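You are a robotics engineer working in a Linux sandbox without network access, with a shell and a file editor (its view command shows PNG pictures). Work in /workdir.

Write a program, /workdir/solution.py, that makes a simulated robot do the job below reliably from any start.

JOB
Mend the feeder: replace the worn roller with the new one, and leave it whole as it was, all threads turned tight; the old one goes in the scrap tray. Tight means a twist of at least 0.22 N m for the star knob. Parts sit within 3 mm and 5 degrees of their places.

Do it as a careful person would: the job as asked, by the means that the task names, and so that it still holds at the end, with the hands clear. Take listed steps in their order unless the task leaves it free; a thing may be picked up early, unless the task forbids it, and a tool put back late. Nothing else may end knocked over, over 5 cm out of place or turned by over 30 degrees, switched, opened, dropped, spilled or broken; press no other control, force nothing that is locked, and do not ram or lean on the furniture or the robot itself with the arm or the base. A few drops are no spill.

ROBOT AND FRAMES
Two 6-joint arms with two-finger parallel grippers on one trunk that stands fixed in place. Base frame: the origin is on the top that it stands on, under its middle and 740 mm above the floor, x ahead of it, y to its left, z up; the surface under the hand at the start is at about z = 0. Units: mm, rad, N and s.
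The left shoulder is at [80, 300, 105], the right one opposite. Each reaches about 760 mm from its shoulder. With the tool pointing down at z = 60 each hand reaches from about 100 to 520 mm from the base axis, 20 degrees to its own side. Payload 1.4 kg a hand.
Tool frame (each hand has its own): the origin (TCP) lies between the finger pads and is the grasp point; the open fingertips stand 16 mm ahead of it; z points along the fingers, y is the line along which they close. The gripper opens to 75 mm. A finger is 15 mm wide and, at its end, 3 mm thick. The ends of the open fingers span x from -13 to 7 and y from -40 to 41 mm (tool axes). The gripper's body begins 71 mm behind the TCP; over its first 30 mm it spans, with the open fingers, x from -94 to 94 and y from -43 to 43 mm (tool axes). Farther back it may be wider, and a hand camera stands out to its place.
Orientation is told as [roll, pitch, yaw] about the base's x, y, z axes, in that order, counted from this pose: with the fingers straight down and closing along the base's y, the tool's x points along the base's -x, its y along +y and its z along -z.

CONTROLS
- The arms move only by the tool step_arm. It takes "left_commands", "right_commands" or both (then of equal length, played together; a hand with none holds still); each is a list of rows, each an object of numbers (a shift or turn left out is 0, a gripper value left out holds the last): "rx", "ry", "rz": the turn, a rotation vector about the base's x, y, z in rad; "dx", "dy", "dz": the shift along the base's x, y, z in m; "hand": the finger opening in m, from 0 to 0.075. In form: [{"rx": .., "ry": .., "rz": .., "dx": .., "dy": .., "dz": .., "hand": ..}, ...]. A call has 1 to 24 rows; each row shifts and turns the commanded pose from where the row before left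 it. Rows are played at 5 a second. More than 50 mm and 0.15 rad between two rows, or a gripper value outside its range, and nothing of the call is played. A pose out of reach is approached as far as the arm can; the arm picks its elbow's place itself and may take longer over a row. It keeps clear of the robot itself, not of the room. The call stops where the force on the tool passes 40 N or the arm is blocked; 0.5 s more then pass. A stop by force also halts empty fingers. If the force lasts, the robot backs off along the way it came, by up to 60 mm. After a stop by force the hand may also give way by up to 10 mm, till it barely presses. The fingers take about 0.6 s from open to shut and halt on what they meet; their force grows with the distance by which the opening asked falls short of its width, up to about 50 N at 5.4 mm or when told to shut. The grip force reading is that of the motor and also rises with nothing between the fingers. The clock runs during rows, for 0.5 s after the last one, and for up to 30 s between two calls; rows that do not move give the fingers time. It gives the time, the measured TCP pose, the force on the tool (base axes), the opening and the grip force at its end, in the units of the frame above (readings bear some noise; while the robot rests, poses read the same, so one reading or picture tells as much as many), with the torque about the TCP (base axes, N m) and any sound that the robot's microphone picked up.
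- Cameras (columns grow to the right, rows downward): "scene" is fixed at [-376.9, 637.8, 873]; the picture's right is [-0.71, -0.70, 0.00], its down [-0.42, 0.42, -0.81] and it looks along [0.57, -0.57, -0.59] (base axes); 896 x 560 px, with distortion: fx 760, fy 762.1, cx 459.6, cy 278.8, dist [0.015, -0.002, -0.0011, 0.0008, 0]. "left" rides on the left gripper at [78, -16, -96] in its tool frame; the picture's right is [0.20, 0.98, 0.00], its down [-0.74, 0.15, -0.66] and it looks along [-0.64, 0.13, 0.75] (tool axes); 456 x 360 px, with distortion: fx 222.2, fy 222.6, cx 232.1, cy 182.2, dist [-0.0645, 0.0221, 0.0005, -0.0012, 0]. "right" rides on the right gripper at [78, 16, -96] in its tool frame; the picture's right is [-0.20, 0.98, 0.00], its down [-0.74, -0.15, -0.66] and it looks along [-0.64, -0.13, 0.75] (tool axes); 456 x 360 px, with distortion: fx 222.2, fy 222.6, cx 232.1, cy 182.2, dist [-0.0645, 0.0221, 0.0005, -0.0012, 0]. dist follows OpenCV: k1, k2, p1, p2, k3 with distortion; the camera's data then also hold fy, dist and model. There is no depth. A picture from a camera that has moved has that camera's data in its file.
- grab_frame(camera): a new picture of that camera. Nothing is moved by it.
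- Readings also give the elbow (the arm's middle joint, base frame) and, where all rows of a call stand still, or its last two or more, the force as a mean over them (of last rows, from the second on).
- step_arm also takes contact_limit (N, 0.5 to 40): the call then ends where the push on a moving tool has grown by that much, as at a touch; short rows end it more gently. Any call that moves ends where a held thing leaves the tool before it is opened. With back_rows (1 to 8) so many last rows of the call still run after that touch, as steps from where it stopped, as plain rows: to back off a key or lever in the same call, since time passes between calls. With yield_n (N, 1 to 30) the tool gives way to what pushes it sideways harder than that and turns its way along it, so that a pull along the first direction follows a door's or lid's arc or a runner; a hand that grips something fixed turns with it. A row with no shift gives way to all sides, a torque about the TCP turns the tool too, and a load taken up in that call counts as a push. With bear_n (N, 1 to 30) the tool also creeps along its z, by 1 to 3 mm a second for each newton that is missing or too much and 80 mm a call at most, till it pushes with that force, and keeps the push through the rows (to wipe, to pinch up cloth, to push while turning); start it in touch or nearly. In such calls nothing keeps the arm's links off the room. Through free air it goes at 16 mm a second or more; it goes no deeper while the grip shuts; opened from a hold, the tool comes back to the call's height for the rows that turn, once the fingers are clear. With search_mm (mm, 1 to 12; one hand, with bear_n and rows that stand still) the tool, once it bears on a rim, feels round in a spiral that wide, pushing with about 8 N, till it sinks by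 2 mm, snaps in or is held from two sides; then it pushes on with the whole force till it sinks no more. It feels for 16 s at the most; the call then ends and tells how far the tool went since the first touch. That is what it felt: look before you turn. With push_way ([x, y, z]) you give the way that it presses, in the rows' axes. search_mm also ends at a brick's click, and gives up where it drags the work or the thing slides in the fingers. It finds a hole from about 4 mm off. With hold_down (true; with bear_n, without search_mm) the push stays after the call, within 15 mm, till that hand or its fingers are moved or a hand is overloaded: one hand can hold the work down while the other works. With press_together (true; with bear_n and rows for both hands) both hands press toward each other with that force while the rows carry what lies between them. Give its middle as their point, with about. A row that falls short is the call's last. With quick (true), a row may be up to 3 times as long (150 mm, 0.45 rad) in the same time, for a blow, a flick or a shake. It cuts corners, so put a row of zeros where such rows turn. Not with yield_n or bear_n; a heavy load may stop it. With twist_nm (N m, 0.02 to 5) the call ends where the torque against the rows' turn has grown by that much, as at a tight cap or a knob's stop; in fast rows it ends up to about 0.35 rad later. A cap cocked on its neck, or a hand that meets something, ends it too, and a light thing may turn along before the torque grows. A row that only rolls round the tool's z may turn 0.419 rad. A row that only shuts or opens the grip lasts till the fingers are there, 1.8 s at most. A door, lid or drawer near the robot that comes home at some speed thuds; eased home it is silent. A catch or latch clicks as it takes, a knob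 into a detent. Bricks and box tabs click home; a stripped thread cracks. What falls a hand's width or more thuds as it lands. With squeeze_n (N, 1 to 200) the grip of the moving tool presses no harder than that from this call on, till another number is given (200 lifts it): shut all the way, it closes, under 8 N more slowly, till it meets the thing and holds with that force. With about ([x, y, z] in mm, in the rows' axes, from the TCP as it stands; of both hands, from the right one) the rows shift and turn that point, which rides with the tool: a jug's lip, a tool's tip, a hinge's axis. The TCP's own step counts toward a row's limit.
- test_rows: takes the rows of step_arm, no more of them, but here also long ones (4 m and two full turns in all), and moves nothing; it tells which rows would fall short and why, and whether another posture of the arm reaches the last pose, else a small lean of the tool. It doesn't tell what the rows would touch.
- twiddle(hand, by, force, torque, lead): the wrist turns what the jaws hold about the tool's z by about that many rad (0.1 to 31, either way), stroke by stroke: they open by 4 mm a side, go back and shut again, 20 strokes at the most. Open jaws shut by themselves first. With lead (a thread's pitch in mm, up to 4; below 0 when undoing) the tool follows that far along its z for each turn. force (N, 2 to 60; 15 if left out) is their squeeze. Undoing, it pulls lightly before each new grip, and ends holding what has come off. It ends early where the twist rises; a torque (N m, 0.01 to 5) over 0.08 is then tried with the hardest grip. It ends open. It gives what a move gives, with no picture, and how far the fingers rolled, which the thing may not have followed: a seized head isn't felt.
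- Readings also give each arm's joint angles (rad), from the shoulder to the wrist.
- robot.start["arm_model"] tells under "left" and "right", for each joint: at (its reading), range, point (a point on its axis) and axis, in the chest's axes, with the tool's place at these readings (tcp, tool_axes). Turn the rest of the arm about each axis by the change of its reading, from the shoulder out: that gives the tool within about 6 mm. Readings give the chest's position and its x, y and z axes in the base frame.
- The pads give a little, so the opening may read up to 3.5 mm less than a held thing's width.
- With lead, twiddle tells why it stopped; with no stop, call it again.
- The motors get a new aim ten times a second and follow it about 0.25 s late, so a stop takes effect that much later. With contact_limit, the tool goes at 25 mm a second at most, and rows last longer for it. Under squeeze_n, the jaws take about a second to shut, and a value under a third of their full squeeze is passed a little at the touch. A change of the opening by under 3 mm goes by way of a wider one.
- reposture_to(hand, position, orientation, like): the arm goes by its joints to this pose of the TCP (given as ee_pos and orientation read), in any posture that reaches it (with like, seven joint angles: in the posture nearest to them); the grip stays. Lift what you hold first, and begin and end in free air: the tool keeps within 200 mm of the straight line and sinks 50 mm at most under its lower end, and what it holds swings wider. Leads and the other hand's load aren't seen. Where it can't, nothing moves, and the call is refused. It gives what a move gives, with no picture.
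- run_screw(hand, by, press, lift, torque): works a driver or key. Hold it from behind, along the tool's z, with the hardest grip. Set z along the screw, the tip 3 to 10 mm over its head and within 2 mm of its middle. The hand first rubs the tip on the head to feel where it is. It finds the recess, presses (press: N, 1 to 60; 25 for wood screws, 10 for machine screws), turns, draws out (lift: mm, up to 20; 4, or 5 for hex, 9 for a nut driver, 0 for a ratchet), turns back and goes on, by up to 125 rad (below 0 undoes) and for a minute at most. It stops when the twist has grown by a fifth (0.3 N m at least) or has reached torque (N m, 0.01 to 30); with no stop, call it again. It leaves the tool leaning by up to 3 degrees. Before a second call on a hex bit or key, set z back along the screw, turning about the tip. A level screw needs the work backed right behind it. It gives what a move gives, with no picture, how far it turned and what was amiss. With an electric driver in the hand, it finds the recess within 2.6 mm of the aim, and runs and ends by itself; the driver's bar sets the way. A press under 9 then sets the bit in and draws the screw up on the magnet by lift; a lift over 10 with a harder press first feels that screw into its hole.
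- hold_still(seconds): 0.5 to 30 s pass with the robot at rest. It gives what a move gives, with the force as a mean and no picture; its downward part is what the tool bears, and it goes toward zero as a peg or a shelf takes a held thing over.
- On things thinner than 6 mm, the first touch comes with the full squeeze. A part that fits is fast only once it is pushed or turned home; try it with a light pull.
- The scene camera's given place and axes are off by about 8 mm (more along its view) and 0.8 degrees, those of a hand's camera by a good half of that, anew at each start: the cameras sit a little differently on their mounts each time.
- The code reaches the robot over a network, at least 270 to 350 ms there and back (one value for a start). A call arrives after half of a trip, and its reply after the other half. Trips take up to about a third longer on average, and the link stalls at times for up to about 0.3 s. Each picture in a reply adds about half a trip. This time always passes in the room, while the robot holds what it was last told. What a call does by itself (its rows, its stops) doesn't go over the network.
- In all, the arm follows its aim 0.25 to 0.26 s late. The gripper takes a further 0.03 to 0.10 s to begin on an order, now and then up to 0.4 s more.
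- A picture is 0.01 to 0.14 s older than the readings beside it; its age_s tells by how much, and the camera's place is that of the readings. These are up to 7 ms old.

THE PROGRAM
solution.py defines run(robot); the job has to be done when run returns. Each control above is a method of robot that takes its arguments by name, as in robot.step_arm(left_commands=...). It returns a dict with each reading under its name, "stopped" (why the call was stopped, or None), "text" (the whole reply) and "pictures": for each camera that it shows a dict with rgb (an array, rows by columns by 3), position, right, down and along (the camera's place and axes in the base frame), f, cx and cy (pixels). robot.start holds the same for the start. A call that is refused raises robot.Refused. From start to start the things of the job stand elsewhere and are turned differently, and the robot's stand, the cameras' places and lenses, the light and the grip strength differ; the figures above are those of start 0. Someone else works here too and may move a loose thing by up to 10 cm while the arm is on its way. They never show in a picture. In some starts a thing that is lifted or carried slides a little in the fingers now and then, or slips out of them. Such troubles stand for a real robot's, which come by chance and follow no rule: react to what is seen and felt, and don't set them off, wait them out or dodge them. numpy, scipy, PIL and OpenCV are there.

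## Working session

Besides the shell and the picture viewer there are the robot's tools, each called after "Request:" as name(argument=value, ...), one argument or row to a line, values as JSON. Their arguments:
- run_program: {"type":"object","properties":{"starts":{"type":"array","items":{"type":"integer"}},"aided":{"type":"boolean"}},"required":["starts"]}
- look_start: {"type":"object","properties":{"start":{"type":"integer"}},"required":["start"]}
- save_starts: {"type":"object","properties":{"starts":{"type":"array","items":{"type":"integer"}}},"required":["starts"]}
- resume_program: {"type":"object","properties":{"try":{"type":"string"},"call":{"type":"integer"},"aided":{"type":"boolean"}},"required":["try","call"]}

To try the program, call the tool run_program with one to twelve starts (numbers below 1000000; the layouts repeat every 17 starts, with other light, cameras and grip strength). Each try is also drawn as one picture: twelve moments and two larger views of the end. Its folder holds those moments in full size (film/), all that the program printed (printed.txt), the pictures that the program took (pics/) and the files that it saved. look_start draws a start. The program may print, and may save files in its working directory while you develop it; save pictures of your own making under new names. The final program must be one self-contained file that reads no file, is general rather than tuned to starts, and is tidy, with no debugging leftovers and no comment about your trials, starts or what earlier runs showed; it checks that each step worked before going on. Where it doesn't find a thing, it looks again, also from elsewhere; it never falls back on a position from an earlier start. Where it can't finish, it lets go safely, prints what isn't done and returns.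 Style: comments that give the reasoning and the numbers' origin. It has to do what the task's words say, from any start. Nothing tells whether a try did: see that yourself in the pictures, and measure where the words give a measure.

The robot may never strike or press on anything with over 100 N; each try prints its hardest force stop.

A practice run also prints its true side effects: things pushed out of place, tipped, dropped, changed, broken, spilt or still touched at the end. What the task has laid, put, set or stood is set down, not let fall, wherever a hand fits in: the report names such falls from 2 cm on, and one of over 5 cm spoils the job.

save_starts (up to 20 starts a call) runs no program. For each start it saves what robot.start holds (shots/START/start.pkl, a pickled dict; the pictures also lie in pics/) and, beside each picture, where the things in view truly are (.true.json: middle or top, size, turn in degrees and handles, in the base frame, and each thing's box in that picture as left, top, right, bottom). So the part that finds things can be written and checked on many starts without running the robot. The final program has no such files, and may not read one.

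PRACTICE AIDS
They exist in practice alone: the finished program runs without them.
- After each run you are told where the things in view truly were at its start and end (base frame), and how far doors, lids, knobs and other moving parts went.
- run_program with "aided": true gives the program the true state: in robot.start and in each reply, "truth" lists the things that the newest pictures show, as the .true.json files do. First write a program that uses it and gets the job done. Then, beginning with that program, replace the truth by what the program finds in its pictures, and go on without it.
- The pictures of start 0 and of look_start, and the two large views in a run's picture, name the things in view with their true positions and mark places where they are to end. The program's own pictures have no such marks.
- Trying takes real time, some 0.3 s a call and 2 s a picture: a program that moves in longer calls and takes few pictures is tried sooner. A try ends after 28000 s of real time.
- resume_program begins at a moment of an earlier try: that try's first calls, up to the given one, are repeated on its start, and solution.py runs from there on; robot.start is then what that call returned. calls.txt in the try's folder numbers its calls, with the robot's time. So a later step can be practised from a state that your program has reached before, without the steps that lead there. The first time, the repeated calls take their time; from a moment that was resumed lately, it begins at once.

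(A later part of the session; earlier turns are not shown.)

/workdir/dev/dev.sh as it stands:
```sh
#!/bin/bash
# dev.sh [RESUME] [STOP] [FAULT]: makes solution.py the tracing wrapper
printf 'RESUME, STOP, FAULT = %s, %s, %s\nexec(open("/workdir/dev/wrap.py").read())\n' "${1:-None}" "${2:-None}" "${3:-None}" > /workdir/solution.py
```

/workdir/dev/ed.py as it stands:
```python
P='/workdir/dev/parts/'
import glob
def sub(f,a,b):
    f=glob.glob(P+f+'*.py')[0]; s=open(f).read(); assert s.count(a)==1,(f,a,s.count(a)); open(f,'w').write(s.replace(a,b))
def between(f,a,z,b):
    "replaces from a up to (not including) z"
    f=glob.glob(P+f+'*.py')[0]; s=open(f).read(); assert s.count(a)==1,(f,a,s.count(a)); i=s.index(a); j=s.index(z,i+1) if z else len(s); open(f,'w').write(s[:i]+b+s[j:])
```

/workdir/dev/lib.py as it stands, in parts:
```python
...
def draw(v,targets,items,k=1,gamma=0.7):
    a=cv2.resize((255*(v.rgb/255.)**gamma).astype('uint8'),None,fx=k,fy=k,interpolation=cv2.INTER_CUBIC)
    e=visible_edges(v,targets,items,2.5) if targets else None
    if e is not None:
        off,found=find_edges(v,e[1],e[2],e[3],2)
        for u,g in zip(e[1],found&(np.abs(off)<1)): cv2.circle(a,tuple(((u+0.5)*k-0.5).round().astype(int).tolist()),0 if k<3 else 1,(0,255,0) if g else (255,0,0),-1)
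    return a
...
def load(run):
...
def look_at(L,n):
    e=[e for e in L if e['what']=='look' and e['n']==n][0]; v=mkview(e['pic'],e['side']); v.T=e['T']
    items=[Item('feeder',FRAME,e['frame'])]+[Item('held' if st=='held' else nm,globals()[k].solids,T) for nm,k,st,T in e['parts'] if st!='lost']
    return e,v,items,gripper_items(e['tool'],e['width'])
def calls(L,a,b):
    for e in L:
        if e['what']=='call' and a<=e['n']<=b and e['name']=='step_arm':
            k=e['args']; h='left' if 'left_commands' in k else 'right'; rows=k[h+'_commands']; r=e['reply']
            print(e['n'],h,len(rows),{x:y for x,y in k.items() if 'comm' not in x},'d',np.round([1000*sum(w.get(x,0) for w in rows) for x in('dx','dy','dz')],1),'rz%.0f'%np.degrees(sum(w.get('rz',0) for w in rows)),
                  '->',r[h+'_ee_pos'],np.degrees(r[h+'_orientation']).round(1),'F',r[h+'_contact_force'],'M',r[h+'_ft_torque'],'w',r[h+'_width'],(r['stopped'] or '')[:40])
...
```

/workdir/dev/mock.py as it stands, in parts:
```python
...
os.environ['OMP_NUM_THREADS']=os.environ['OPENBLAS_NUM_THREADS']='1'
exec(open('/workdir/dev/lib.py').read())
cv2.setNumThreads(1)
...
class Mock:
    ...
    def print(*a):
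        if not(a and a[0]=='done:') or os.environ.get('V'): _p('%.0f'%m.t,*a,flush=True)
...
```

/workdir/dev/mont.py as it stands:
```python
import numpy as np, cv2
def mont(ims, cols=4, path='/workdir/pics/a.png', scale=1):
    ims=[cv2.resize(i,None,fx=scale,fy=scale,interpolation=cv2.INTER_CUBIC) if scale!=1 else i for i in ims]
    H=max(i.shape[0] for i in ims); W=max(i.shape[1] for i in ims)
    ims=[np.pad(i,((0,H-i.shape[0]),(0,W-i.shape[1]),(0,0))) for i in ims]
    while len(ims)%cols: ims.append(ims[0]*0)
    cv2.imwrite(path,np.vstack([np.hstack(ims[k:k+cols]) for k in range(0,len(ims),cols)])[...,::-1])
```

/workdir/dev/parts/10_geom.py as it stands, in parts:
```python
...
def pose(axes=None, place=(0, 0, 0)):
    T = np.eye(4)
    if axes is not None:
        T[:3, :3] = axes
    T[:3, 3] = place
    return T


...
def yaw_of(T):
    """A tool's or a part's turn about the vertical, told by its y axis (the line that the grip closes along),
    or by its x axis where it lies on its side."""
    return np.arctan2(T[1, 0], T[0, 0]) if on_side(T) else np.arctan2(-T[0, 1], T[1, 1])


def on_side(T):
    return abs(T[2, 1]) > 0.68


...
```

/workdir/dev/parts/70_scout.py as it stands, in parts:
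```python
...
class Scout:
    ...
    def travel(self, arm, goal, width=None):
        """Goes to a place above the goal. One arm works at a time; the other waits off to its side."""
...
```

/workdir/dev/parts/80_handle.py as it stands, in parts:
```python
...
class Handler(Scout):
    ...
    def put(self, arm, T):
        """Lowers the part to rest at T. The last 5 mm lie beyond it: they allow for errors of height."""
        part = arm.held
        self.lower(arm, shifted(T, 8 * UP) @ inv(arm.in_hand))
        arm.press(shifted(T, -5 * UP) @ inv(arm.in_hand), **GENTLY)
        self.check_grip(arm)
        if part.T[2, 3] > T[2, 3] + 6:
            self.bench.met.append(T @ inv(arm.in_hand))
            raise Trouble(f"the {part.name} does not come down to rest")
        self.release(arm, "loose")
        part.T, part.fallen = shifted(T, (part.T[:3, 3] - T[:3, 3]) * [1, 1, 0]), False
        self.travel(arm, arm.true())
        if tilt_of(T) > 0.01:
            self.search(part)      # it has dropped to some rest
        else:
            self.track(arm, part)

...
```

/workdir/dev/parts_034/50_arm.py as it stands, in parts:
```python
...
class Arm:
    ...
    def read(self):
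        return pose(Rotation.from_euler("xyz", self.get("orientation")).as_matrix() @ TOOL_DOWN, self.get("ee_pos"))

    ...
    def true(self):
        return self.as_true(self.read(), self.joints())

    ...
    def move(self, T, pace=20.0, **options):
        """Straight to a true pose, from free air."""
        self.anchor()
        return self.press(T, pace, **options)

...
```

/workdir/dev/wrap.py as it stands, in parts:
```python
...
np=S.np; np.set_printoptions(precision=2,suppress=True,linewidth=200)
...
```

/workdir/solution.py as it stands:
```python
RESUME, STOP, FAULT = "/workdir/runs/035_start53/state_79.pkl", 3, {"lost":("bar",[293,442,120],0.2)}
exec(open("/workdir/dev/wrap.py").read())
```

```bash
cd /workdir; cat runs/036_start53/trace.txt | head -120; tail -n 3 /tmp/mk/r*.txt
```

```text
266 #0   FAULTS {}
266 #0   STATE 2 call 0
270 #2      look left fixed 0.84/59 moved [ 0.2 -0.   0.2] [-0.2 -0.  -0. ]
274 #4      look left fixed 0.93/299 moved [-0.5  1.   0.9] [-0.1 -0.1  0.1]
278 #6      look left fixed 0.86/178 moved [0.2 0.4 0.1] [-0.1 -0.   0.1]
278 #6    locate bar _ 0.28 -> False  3.1s
289 #8      look left fixed 0.90/177 moved [-0.9  0.1 -0.1] [-0.   0.2  0.1]
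294 #10      look left fixed 0.91/242 moved [0.4 0.  0.8] [-0.  -0.1 -0.2]
299 #12      look left fixed 0.89/434 moved [0.1 0.7 0.3] [-0.2 -0.   0.1]
304 #14      look left fixed 0.88/215 moved [0.6 0.5 0. ] [-0.2  0.1 -0.1]
304 #14    search bar -> None  18.0s
304 #15    plan_awkward bar -> (left,<[-3.4, 20.4, 7.0] y-160 t90>)  
317 #17      look left fixed 0.85/363 moved [-2.8 -1.1 -1.3] [-0.1 -0.1 -0.3]
322 #19      look left fixed 0.89/240 moved [0.6 0.6 0.6] [-0.  -0.  -0.1]
326 #21      look left fixed 0.90/377 moved [-0.  -0.1  0.5] [ 0.1 -0.1  0. ]
330 #23      look left fixed 0.90/253 moved [-0.1  0.1 -0.5] [-0.1  0.1  0.2]
330 #23    locate bar _ 0.28 -> False  4.6s
341 #25      look left fixed 0.90/184 moved [-0.3 -0.1  0.1] [-0.   0.1  0. ]
346 #27      look left fixed 0.90/238 moved [-0.3  0.2  0.2] [-0.   0.1 -0.1]
352 #29      look left fixed 0.90/408 moved [0.2 0.4 0.2] [-0.2  0.   0.1]
356 #31      look left fixed 0.90/220 moved [ 0.5  0.3 -0.1] [-0.1  0.1 -0. ]
356 #31    search bar _ -> None  22.1s
372 #33      look left fixed 0.84/376 moved [-1.2  0.3  0.1] [ 0.  -0.2 -0.1]
372 #33    track left bar -> True  23.0s
376 #35      look left fixed 0.85/311 moved [-0.6  0.  -0.2] [-0.1 -0.1 -0.1]
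381 #40      look left fixed 0.89/344 moved [-0.5 -0.1 -0.6] [ 0.1 -0.  -0.1] held 0.46 [-0.56 -0.22 -0.13  0.02  0.27  0.14]
381 #40    take left bar <[-3.4, 20.4, 7.0] y-160 t90> -> None  24.9s
392 #43    carry left _ -> (_,<[239.3, -39.5, 12.6] y7 t52>)  
392 #44      look left NOT FIXED 0.00/0 moved [0. 0. 0.] [0. 0. 0.] held 0.81 [ 0.72 -0.41  0.63 -0.08 -0.45  0.18]
413 #52      look left fixed 0.98/169 moved [-0.1 -0.   0. ] [ 0.2 -0.1 -0.1]
417 #54      look left NOT FIXED 0.00/0 moved [0. 0. 0.] [0. 0. 0.]
421 #56      look left NOT FIXED 0.00/0 moved [0. 0. 0.] [0. 0. 0.]
421 #56    locate bar _ 0.28 -> False  3.3s
431 #58      look left NOT FIXED 0.00/0 moved [0. 0. 0.] [0. 0. 0.]
436 #60      look left fixed 0.70/48 moved [ 0.1 -0.3 -0. ] [-0.  -0.  -0.1]
440 #62      look left NOT FIXED 0.00/0 moved [0. 0. 0.] [0. 0. 0.]
445 #64      look left fixed 0.91/173 moved [-0.2 -0.6 -0. ] [ 0.   0.1 -0.1]
445 #64    search bar -> None  18.8s
445 #64    put left <[239.3, -39.5, 12.6] y7 t52> -> None  19.0s
445 #65    plan_awkward bar -> (left,<[0.0, 21.0, 7.0] y180 t90>)  
457 #67      look left fixed 0.92/78 moved [0.2 0.2 0.3] [ 0.1 -0.1 -0. ]
457 #67    track left bar -> True  
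461 #69      look left NOT FIXED 0.75/21 moved [0. 0. 0.] [0. 0. 0.]
467 #74      look left fixed 0.73/36 moved [ 0.2 -0.1 -0.5] [-0.1  0.  -0.1] held 0.60 [-12.54   2.42  10.21  -0.27  -9.16   1.86]
467 #74    take left bar <[0.0, 21.0, 7.0] y180 t90> -> None  2.9s
472 #75    carry left _ -> (_,<[284.6, 5.5, 12.6] y5 t52>)  
472 #76      look left NOT FIXED 0.73/16 moved [0. 0. 0.] [0. 0. 0.] held 0.75 [-13.01   2.76  10.66  -0.46  -9.76   1.84]
482 #81 the left hand has no clear way to [270.  20. 175.]
482 #81 the left hand has no clear way to [270.  20. 175.]
482 #81 the left hand has no clear way to [270.  20. 175.]
482 #81 the left hand has no clear way to [270.  20. 175.]
482 #81 the left hand has no clear way to [270.  20. 175.]
482 #81 the left hand has no clear way to [270.  20. 175.]
482 #81 giving up, as the left hand has no clear way to [270.  20. 175.]; not done: take off the bar
482 #81 the left hand has no clear way to [179. 485. 175.]
482 #81 the left hand has no clear way to [179. 485. 175.]
482 #81 the left hand has no clear way to [179. 485. 175.]
482 #81 the left hand has no clear way to [179. 485. 175.]
482 #81 the left hand has no clear way to [179. 485. 175.]
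482 #81 the left hand has no clear way to [179. 485. 175.]
482 #81 the hands are not clear: the left hand has no clear way to [179. 485. 175.]
482 #81 END real 304 cpu 71
==> /tmp/mk/r1_0.txt <==
653    sight_knob W(left,0.09,90) -> 96.79  
653 done: put on the left knob
RESULT ['0', '1', 'm'] ('OK', [0.43, 0.43]) tests 6 sim 660 calls 280 pics 70 cpu 39 (mock 20)

==> /tmp/mk/r1_12.txt <==
622    sight_knob W(left,0,90) -> 97.11  
622 done: put on the left knob
RESULT ['12', '1', 'm'] ('OK', [0.43, 0.43]) tests 6 sim 625 calls 269 pics 68 cpu 27 (mock 14)

==> /tmp/mk/r1_2.txt <==
605    sight_knob W(left,0,90) -> 97.02  
605 done: put on the left knob
RESULT ['2', '1', 'm'] ('OK', [0.32, 0.43]) tests 0 sim 608 calls 256 pics 65 cpu 27 (mock 16)

==> /tmp/mk/r1_3.txt <==
635    sight_knob W(left,0,90) -> 96.74  
635 done: put on the left knob
RESULT ['3', '1', 'm'] ('OK', [0.43, 0.43]) tests 10 sim 638 calls 274 pics 68 cpu 33 (mock 17)

==> /tmp/mk/r1_8.txt <==
621    sight_knob W(left,0,90) -> 97.08  
621 done: put on the left knob
RESULT ['8', '1', 'm'] ('OK', [0.43, 0.43]) tests 4 sim 624 calls 263 pics 65 cpu 30 (mock 16)

==> /tmp/mk/r2_2.txt <==
638    sight_knob W(left,0,90) -> 97.06  
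638 done: put on the left knob
RESULT ['2', '2', 'd'] ('OK', [0.43, 0.43]) tests 2 sim 641 calls 276 pics 72 cpu 48 (mock 18)

==> /tmp/mk/r2_4.txt <==
599    sight_knob W(left,0,90) -> 96.98  
599 done: put on the left knob
RESULT ['4', '2', 'd'] ('OK', [0.43, 0.43]) tests 5 sim 602 calls 255 pics 62 cpu 28 (mock 16)

==> /tmp/mk/r2_6.txt <==
599    sight_knob W(left,0,90) -> 96.83  
599 done: put on the left knob
RESULT ['6', '2', 'd'] ('OK', [0.43, 0.43]) tests 4 sim 602 calls 254 pics 62 cpu 31 (mock 16)

==> /tmp/mk/r2_9.txt <==
649    sight_knob W(left,0,90) -> 96.84  
649 done: put on the left knob
RESULT ['9', '2', 'd'] ('OK', [0.43, 0.32]) tests 8 sim 652 calls 280 pics 72 cpu 45 (mock 16)
```

View /workdir/runs/036_start53/film.png

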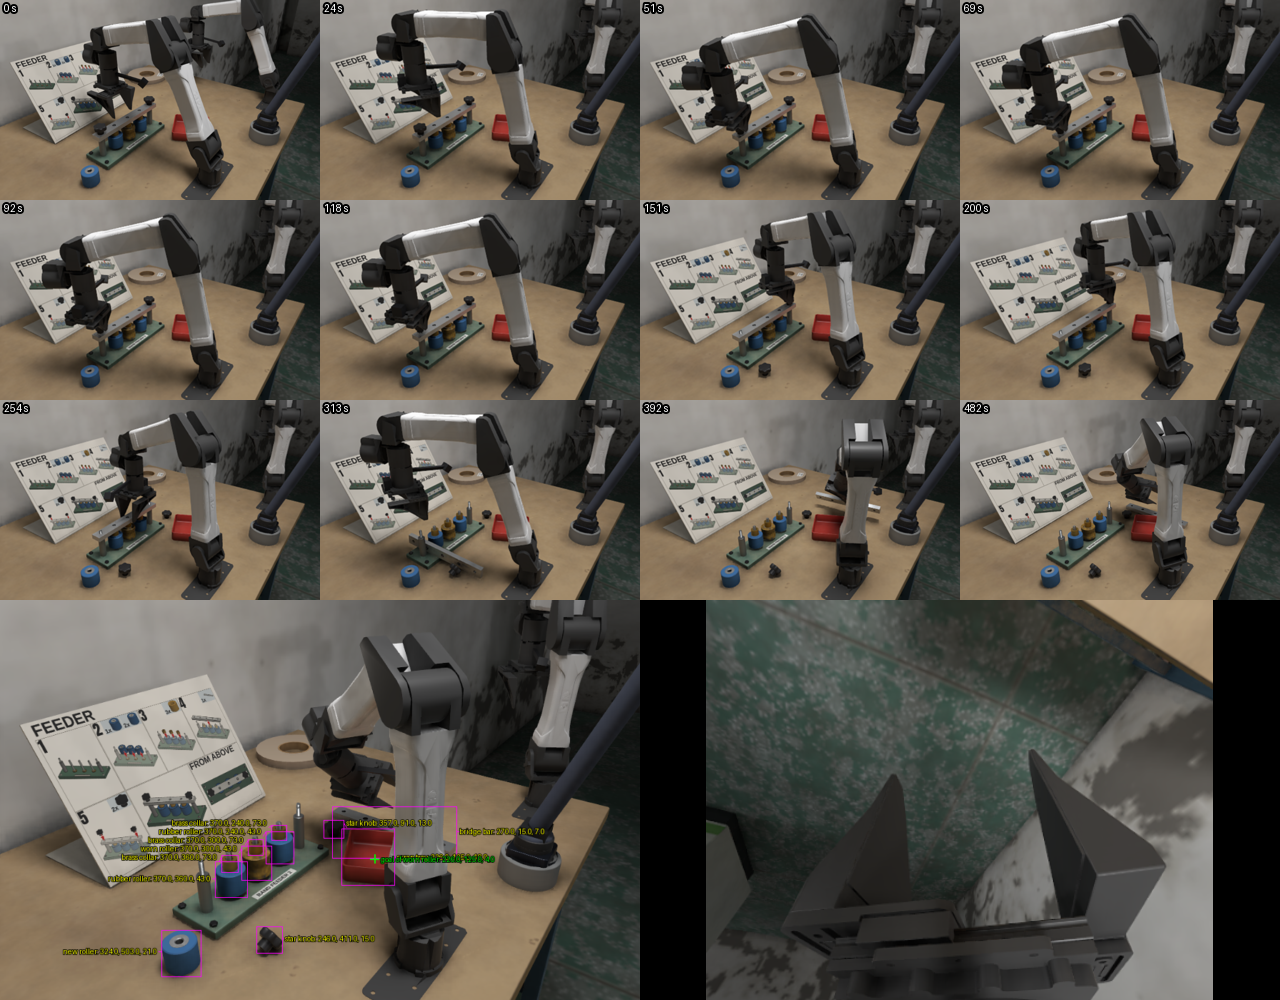

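```bash
cd /workdir/dev; cat > /tmp/t1.py <<'E'
exec(open('/workdir/dev/lib.py').read())
L=load('036_start53')
calls(L,40,81)
for e in L:
    if e['what']=='call' and e['name']=='step_arm' and e['n'] in (43,45,46,47,48,49,50,75,77,78,79,80,81): print(e['n'],e['reply']['left_joint angles'],e['reply']['text'][:160].replace('\n',' '))
ims=[]
for n in (40,44,52,54,67,69,74,76):
    e,v,items,g=look_at(L,n)
    ims.append(draw(v,[i for i in items if i.name in('held','bar')],items+g,1))
mont(ims,4)
E
python3 /tmp/t1.py
```

```text
42 left 24 {} d [ -10.9 -361.2   25.7] rz-2 -> [285.8, 37.0, 90.0] [-32.  -17.6  17.9] F [2.4, -1.7, -2.8] M [0.0, 0.0, -0.06] w 13.7 
43 left 3 {} d [-56.  -60.2  -7.5] rz-0 -> [232.3, -20.0, 86.2] [-37.  -15.5  18.8] F [0.7, 0.0, -1.1] M [0.06, 0.09, -0.07] w 13.7 
45 left 2 {'contact_limit': 20} d [ -1.3 -15.2 -36.9] rz-1 -> [230.8, -33.3, 47.1] [-41.2 -13.9  19.5] F [-0.6, 0.6, -1.3] M [0.14, 0.03, 0.02] w 13.7 
46 left 3 {'contact_limit': 20} d [ -0.2  -0.2 -13.4] rz-0 -> [234.6, -41.5, 44.5] [-43.6 -14.   20.1] F [-1.4, 1.4, 2.5] M [0.15, 0.07, 0.0] w 13.7 
47 left 3 {} d [  6.4 -10.6  20.2] rz1 -> [235.0, -42.6, 45.7] [-43.7 -14.3  20.7] F [1.1, 0.0, -3.7] M [-0.05, 0.03, -0.07] w 13.7 
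48 left 1 {} d [0. 0. 0.] rz0 -> [236.3, -45.9, 49.5] [-44.8 -14.3  20.9] F [-0.3, 0.8, -3.6] M [0.06, 0.01, -0.07] w 32.9 
49 left 5 {} d [-0.6  2.1 40. ] rz-0 -> [240.9, -53.6, 101.6] [-48.1 -14.6  21.9] F [0.6, 0.0, -2.9] M [-0.03, -0.06, -0.01] w 32.9 
50 left 24 {} d [-13.   19.6  33.4] rz1 -> [230.2, -35.1, 141.4] [-18.7 -27.2  10.6] F [0.1, 1.7, -2.0] M [-0.06, -0.04, -0.06] w 75.1 
51 left 22 {} d [-10.3  24.7  33.5] rz1 -> [219.4, -11.3, 179.0] [-5.6  0.1  6.5] F [2.3, -2.5, 2.8] M [0.02, 0.02, 0.01] w 75.1 
53 left 12 {} d [-3.4 -3.1  4.1] rz-69 -> [216.1, -12.9, 178.9] [ -2.8  -6.4 -61.7] F [-0.7, 1.7, -1.9] M [0.01, 0.01, 0.01] w 75.1 
55 left 12 {} d [ 0.1 -0.2 -1.8] rz-69 -> [215.0, -14.8, 174.7] [   3.8   -4.2 -131.4] F [2.1, -5.7, 3.1] M [0.04, 0.03, 0.01] w 75.1 
57 left 5 {} d [-65.  -27.3   0.9] rz12 -> [151.2, -38.9, 180.3] [   2.6   -6.3 -119.7] F [-0.9, 7.9, -4.4] M [-0.04, -0.05, -0.03] w 75.1 
59 left 15 {} d [15.8 -1.5 -1.1] rz91 -> [164.2, -41.8, 179.0] [ -6.2  -2.8 -28. ] F [1.2, -1.1, 1.2] M [0.01, 0.04, -0.07] w 75.1 
61 left 13 {} d [103.   64.2  -0.1] rz-69 -> [268.3, 19.2, 175.2] [  8.5 -11.  -98.5] F [3.5, -6.1, 2.7] M [0.02, 0.05, 0.04] w 75.1 
63 left 17 {} d [3.2 1.2 3.2] rz90 -> [270.7, 21.5, 178.7] [-11.8  -8.6  -5.7] F [3.1, -3.1, 3.3] M [0.0, 0.07, -0.03] w 75.1 
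66 left 6 {} d [ -23.8  -90.4 -103.1] rz13 -> [248.7, -62.3, 79.2] [-2.8  1.6  7.2] F [-1.1, 2.0, 0.0] M [0.03, 0.02, -0.05] w 32.2 
68 left 2 {'contact_limit': 20} d [ -7.4  -1.7 -37.5] rz0 -> [242.9, -67.9, 45.7] [-2.6  2.3  7.6] F [-0.2, 0.5, 1.6] M [0.02, 0.0, 0.0] w 32.2 
70 left 1 {} d [ 0.6  0.3 -2.7] rz-1 -> [242.5, -67.3, 41.4] [-2.   2.5  7.5] F [0.2, -0.3, 1.4] M [0.04, 0.03, 0.0] w 32.2 
71 left 1 {} d [ 1.6 -1.5  8.2] rz-0 -> [243.4, -68.2, 41.8] [-2.4  2.5  7.3] F [-1.1, 2.3, -1.8] M [0.0, -0.05, 0.03] w 32.2 
72 left 1 {} d [0. 0. 0.] rz0 -> [242.9, -67.9, 41.9] [-2.3  2.5  7.1] F [-0.7, 1.0, 0.3] M [-0.03, 0.09, 0.02] w 13.7 
73 left 2 {'contact_limit': 30} d [ 0.8 -1.5 22.6] rz-0 -> [244.7, -68.8, 59.7] [-2.2  2.5  6.9] F [-0.8, 1.5, -3.6] M [-0.08, 0.04, 0.06] w 14.1 
75 left 11 {} d [28.3 87.4 44.1] rz-3 -> [273.8, 20.8, 97.9] [-37.9   8.7   0.7] F [3.4, -2.2, -2.5] M [0.14, 0.02, 0.05] w 14.1 
77 left 4 {'contact_limit': 20} d [ -3.9  -1.8 -43.7] rz-1 -> [268.1, 19.9, 53.5] [-47.9   4.5  -1.1] F [2.9, -1.9, -3.4] M [0.15, 0.0, 0.04] w 14.1 
78 left 3 {'contact_limit': 20} d [ -0.1   0.2 -13.3] rz-0 -> [269.8, 19.3, 43.9] [-48.4   3.5  -1.3] F [1.5, -0.7, -0.7] M [0.14, -0.01, 0.12] w 14.1 
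79 left 1 {} d [-0.2  0.3  3.2] rz0 -> [269.0, 19.2, 44.0] [-48.7   3.3  -1.2] F [3.9, -1.2, -4.0] M [0.12, -0.06, 0.03] w 13.7 
80 left 1 {} d [0. 0. 0.] rz0 -> [268.5, 16.9, 49.8] [-50.2   3.1  -1.5] F [1.7, -1.2, -1.8] M [0.09, -0.08, 0.01] w 41.1 
81 left 5 {} d [ 2.8 -1.3 44. ] rz-0 -> [270.4, 14.4, 94.8] [-51.8   2.7  -1.8] F [-0.8, -0.2, -2.2] M [0.07, -0.09, 0.02] w 40.7 
43 [0.99, -0.145, 0.0, 2.293, 0.304, 1.627, 1.208] t: 391.6 left_ee_pos: [232.3, -20.0, 86.2] left_orientation: [-0.646, -0.271, 0.328] left_contact_force: [0.7, 0.0, -1.1] left_ft_torque: [0.06, 0.09, -0.07] le
45 [0.997, -0.054, 0.0, 2.431, 0.012, 1.593, 1.236] t: 394.7 left_ee_pos: [230.8, -33.3, 47.1] left_orientation: [-0.719, -0.243, 0.34] left_contact_force: [-0.6, 0.6, -1.3] left_ft_torque: [0.14, 0.03, 0.02] lef
46 [0.997, -0.024, 0.0, 2.447, -0.073, 1.59, 1.243] t: 396.2 left_ee_pos: [234.6, -41.5, 44.5] left_orientation: [-0.761, -0.244, 0.351] left_contact_force: [-1.4, 1.4, 2.5] left_ft_torque: [0.15, 0.07, 0.0] left
47 [1.005, -0.026, 0.0, 2.443, -0.07, 1.606, 1.253] t: 397.7 left_ee_pos: [235.0, -42.6, 45.7] left_orientation: [-0.763, -0.25, 0.362] left_contact_force: [1.1, 0.0, -3.7] left_ft_torque: [-0.05, 0.03, -0.07] le
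48 [1.005, -0.026, 0.0, 2.442, -0.087, 1.6, 1.253] t: 398.9 left_ee_pos: [236.3, -45.9, 49.5] left_orientation: [-0.782, -0.249, 0.365] left_contact_force: [-0.3, 0.8, -3.6] left_mean force: [0.18, 0.62, -3.38] 
49 [1.005, -0.122, 0.0, 2.337, 0.059, 1.6, 1.258] t: 400.9 left_ee_pos: [240.9, -53.6, 101.6] left_orientation: [-0.84, -0.255, 0.382] left_contact_force: [0.6, 0.0, -2.9] left_mean force: [0.62, 0.27, -3.12] l
50 [1.154, 0.042, 0.0, 1.773, 0.871, 1.925, 1.175] t: 407.4 left_ee_pos: [230.2, -35.1, 141.4] left_orientation: [-0.326, -0.475, 0.185] left_contact_force: [0.1, 1.7, -2.0] left_ft_torque: [-0.06, -0.04, -0.06]
75 [0.569, 0.169, 0.0, 1.937, 0.74, 0.953, 0.728] t: 472.4 left_ee_pos: [273.8, 20.8, 97.9] left_orientation: [-0.662, 0.152, 0.012] left_contact_force: [3.4, -2.2, -2.5] left_ft_torque: [0.14, 0.02, 0.05] left
77 [0.539, 0.164, 0.0, 2.222, 0.304, 0.836, 0.731] t: 476.0 left_ee_pos: [268.1, 19.9, 53.5] left_orientation: [-0.836, 0.078, -0.019] left_contact_force: [2.9, -1.9, -3.4] left_ft_torque: [0.15, 0.0, 0.04] left
78 [0.539, 0.185, 0.0, 2.246, 0.243, 0.838, 0.726] t: 477.7 left_ee_pos: [269.8, 19.3, 43.9] left_orientation: [-0.845, 0.061, -0.023] left_contact_force: [1.5, -0.7, -0.7] left_ft_torque: [0.14, -0.01, 0.12] le
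79 [0.539, 0.18, 0.0, 2.258, 0.229, 0.834, 0.731] t: 478.7 left_ee_pos: [269.0, 19.2, 44.0] left_orientation: [-0.85, 0.058, -0.021] left_contact_force: [3.9, -1.2, -4.0] left_ft_torque: [0.12, -0.06, 0.03] lef
80 [0.539, 0.169, 0.0, 2.262, 0.213, 0.815, 0.74] t: 480.0 left_ee_pos: [268.5, 16.9, 49.8] left_orientation: [-0.876, 0.054, -0.026] left_contact_force: [1.7, -1.2, -1.8] left_mean force: [2.85, -1.17, -2.44] 
81 [0.536, 0.084, 0.0, 2.173, 0.367, 0.792, 0.745] t: 482.0 left_ee_pos: [270.4, 14.4, 94.8] left_orientation: [-0.904, 0.047, -0.031] left_contact_force: [-0.8, -0.2, -2.2] left_mean force: [-0.23, -0.96, -2.2]
```

View /workdir/pics/a.png

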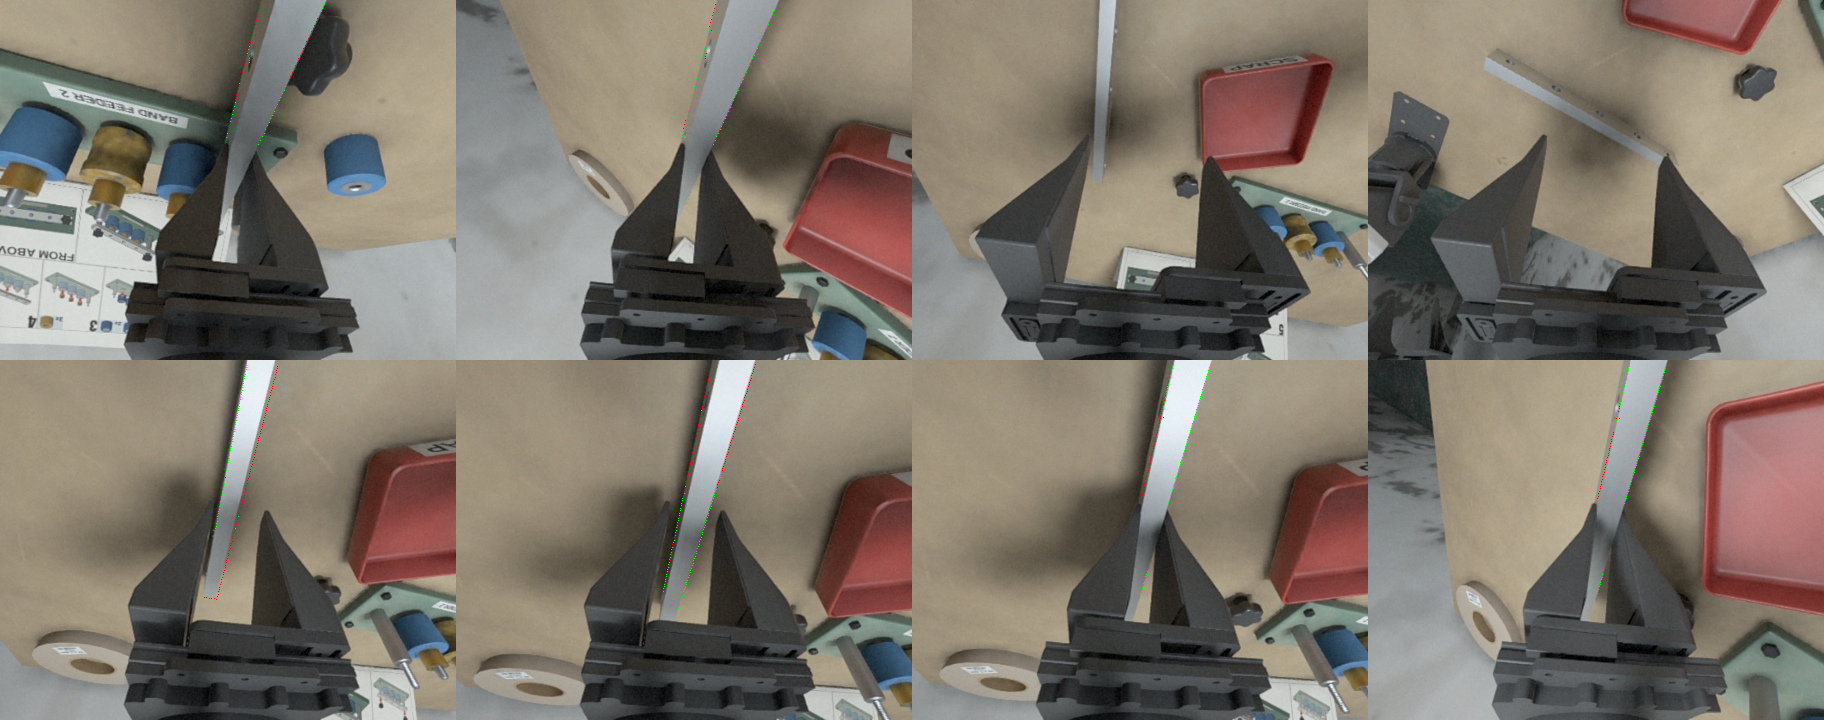

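```bash
cd /workdir/dev; cat > /tmp/e.py <<'E'
exec(open('/workdir/dev/ed.py').read())
sub('10','''    or by its x axis where it lies on its side."""
    return np.arctan2(T[1, 0], T[0, 0]) if on_side(T) else np.arctan2(-T[0, 1], T[1, 1])
''','''    or by its x axis where it is rolled about that by more than any tool pose (63 degrees)."""
    return np.arctan2(T[1, 0], T[0, 0]) if abs(T[2, 1]) > 2 * abs(T[2, 2]) else np.arctan2(-T[0, 1], T[1, 1])
''')
sub('10','return abs(T[2, 1]) > 0.68','return abs(T[2, 1]) > 0.5')
sub('80','''* [1, 1, 0]), False
        self.travel(arm, arm.true())
''','''* [1, 1, 0]), False
        if part.kind is BAR and on_side(T):      # drawn straight up, the lower finger would set it on edge again
            arm.move(arm.true() @ pose(None, -35 * UP))
        self.travel(arm, arm.true())
''')
E
python3 /tmp/e.py; cd ..; bash dev/dev.sh '"/workdir/runs/035_start53/state_79.pkl"' None '{"lost":("bar",[293,442,120],0.2)}'
```

```text
(no output)
```

Request:
resume_program(
  try="035_start53",
  call=91,
)

```text
start 53: the program ran to its end; ended at 937 s after 282 calls; force stops 0; side effects: none; picture: runs/037_start53/film.png
truly, at the start (base frame, mm): rubber roller middle [370.0, 360.0, 43.0], turned -90.0 degrees; brass collar middle [370.0, 360.0, 73.0], turned -90.0 degrees; new roller middle [324.0, 503.0, 21.0], turned 179.0 degrees; brass collar middle [370.0, 300.0, 73.0], turned -90.0 degrees; rubber roller middle [370.0, 240.0, 43.0], turned -90.0 degrees; brass collar middle [370.0, 240.0, 73.0], turned -90.0 degrees; bridge bar middle [370.0, 300.0, 90.0], turned -90.0 degrees; star knob middle [370.0, 415.0, 110.0], turned -90.0 degrees; star knob middle [370.0, 185.0, 110.0], turned -90.0 degrees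; worn roller middle [370.0, 300.0, 43.0], turned -90.0 degrees; scrap tray middle [226.0, 122.0, 18.0], turned -62.0 degrees; leaflet middle [668.0, 259.0, 133.0], turned -86.0 degrees; edge band roll middle [700.0, -200.0, 11.0], turned -65.0 degrees
truly, at the end (base frame, mm): rubber roller middle [370.0, 360.0, 43.0], turned -89.0 degrees; brass collar middle [370.0, 360.0, 73.0], turned -89.0 degrees; new roller middle [370.0, 300.0, 43.0], turned 59.0 degrees; brass collar middle [370.0, 300.0, 73.0], turned -87.0 degrees; rubber roller middle [370.0, 240.0, 43.0], turned -90.0 degrees; brass collar middle [370.0, 240.0, 73.0], turned -90.0 degrees; bridge bar middle [369.0, 300.0, 90.0], turned 90.0 degrees; star knob middle [370.0, 415.0, 110.0], turned 16.0 degrees; star knob middle [370.0, 185.0, 110.0], turned -23.0 degrees; worn roller middle [225.0, 123.0, 25.0], turned -61.0 degrees; scrap tray top [226.0, 123.0, 4.0], turned -62.0 degrees; scrap tray middle [226.0, 123.0, 18.0], turned -62.0 degrees
473 #85 done: take off the bar
502 #101 done: take off the collar
533 #117 done: put the worn roller in the scrap tray
565 #134 done: put on the new roller
598 #154 done: put on the collar
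636 #177 done: put on the bar
760 #217 done: put on the right knob
774 #223 the left knob was not where it had been
933 #281 done: put on the left knob
937 #282 END real 925 cpu 92
```

```bash
cd /workdir; grep -v "      look" runs/037_start53/trace.txt | sed -n '1,22p;58,100p'; bash dev/dev.sh None None '{"drops":3,"low":0,"of":[2,3,4,5,6,7],"seed":3}'
```

```text
266 #0   FAULTS {}
266 #0   STATE 2 call 0
278 #6    locate bar _ 0.28 -> False  2.9s
304 #14    search bar -> None  18.6s
304 #15    plan_awkward bar -> (left,<[-3.4, 20.4, 7.0] y-160 t90>)  
331 #23    locate bar _ 0.28 -> False  4.2s
358 #31    search bar _ -> None  18.8s
371 #33    track left bar -> True  19.6s
382 #42    take left bar <[-3.4, 20.4, 7.0] y-160 t90> -> None  22.1s
393 #45    carry left _ -> (_,<[239.4, -39.5, 12.6] y7 t52>)  
415 #58    locate bar _ 0.28 -> True  2.7s
438 #66    search bar -> None  17.2s
438 #66    put left <[239.4, -39.5, 12.6] y7 t52> -> None  17.3s
438 #68    plan bar _ _ None -> (left,<[0.0, 0.0, 19.0] y-0 t0>)  
450 #70    track left bar -> True  
461 #77    take left bar <[0.0, 0.0, 19.0] y-0 t0> -> None  
464 #78    carry left _ -> (_,<[195.0, -105.0, 0.0] y7 t0>)  
473 #85    track left bar -> True  
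473 #85    put left <[195.0, -105.0, 0.0] y7 t0> -> None  
473 #85 done: take off the bar
473 #85   STATE 3 call 85
473 #85    plan collar _ _ None -> (left,<[0.0, 0.0, 20.0] y-0 t0>)  
605 #157    track left bar -> True  
617 #165    take left bar <[0.0, 0.0, 19.0] y-0 t0> -> None  1.8s
625 #167    carry left _ -> (_,<[369.3, 299.2, 83.0] y90 t0>)  
630 #173    line_up left <[369.3, 299.2, 83.0] y90 t0> -> None  
632 #174    push_to left <[369.3, 299.2, 83.0] y90 t0> 101.50 2 -> True  
634 #175    push_to left <[369.3, 299.2, 83.0] y90 t0> 83.00 6 -> True  
636 #177    insert left -> None  
636 #177 done: put on the bar
636 #177   STATE 8 call 177
636 #177    winder right knob -> W(left,0,90)  
636 #177    plan right knob _ _ _ -> (left,<[0.0, 0.0, 24.0] y-0 t0>)  
642 #179    track left right knob -> True  
654 #188    take left right knob <[0.0, 0.0, 24.0] y-0 t0> -> None  2.8s
659 #189    carry left _ -> (_,<[369.7, 184.2, 97.0] y5 t0>)  
661 #192    line_up left <[369.7, 184.2, 97.0] y5 t0> -> None  
670 #196    pulls_off -> False  
670 #196    start_thread W(left,0,90) -> None  
754 #211    STOP stopped in row 13 (left hand): the torque grew by the amount asked; the commanded pose is now the measured one
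758 #214    wring 0.44 -> True  
760 #217    sight_knob W(left,0,90) -> 97.48  
760 #217 done: put on the right knob
760 #217   STATE 9 call 217
760 #217    winder left knob -> W(left,0,90)  
760 #217    plan left knob _ _ _ -> (left,<[0.0, 0.0, 24.0] y-0 t0>)  
765 #219    locate left knob _ 0.10 -> True  
774 #223    locate left knob _ 0.28 -> True  2.1s
774 #223    inspect left knob -> True  2.9s
774 #223    search left knob _ -> None  4.1s
774 #223    track left left knob -> False  4.3s
774 #223 the left knob was not where it had been
774 #223    winder left knob -> W(left,0,90)  
774 #224    plan_awkward left knob -> (left,<[0.0, 3.4, 27.3] y90 t19>)  
784 #226    track left left knob -> True  
793 #232    take left left knob <[0.0, 3.4, 27.3] y90 t19> -> None  
802 #234    carry left _ -> (_,<[240.0, 0.0, 0.0] y-135 t0>)  
811 #241    track left left knob -> True  
811 #241    put left <[240.0, 0.0, 0.0] y-135 t0> -> None  
811 #241    plan left knob _ _ _ -> (left,<[0.0, 0.0, 24.0] y60 t0>)  
815 #243    track left left knob -> True  
824 #249    take left left knob <[0.0, 0.0, 24.0] y60 t0> -> None  
830 #250    carry left _ -> (_,<[368.8, 414.2, 97.0] y-14 t0>)  
834 #255    line_up left <[368.8, 414.2, 97.0] y-14 t0> -> None  
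844 #259    pulls_off -> False  
```

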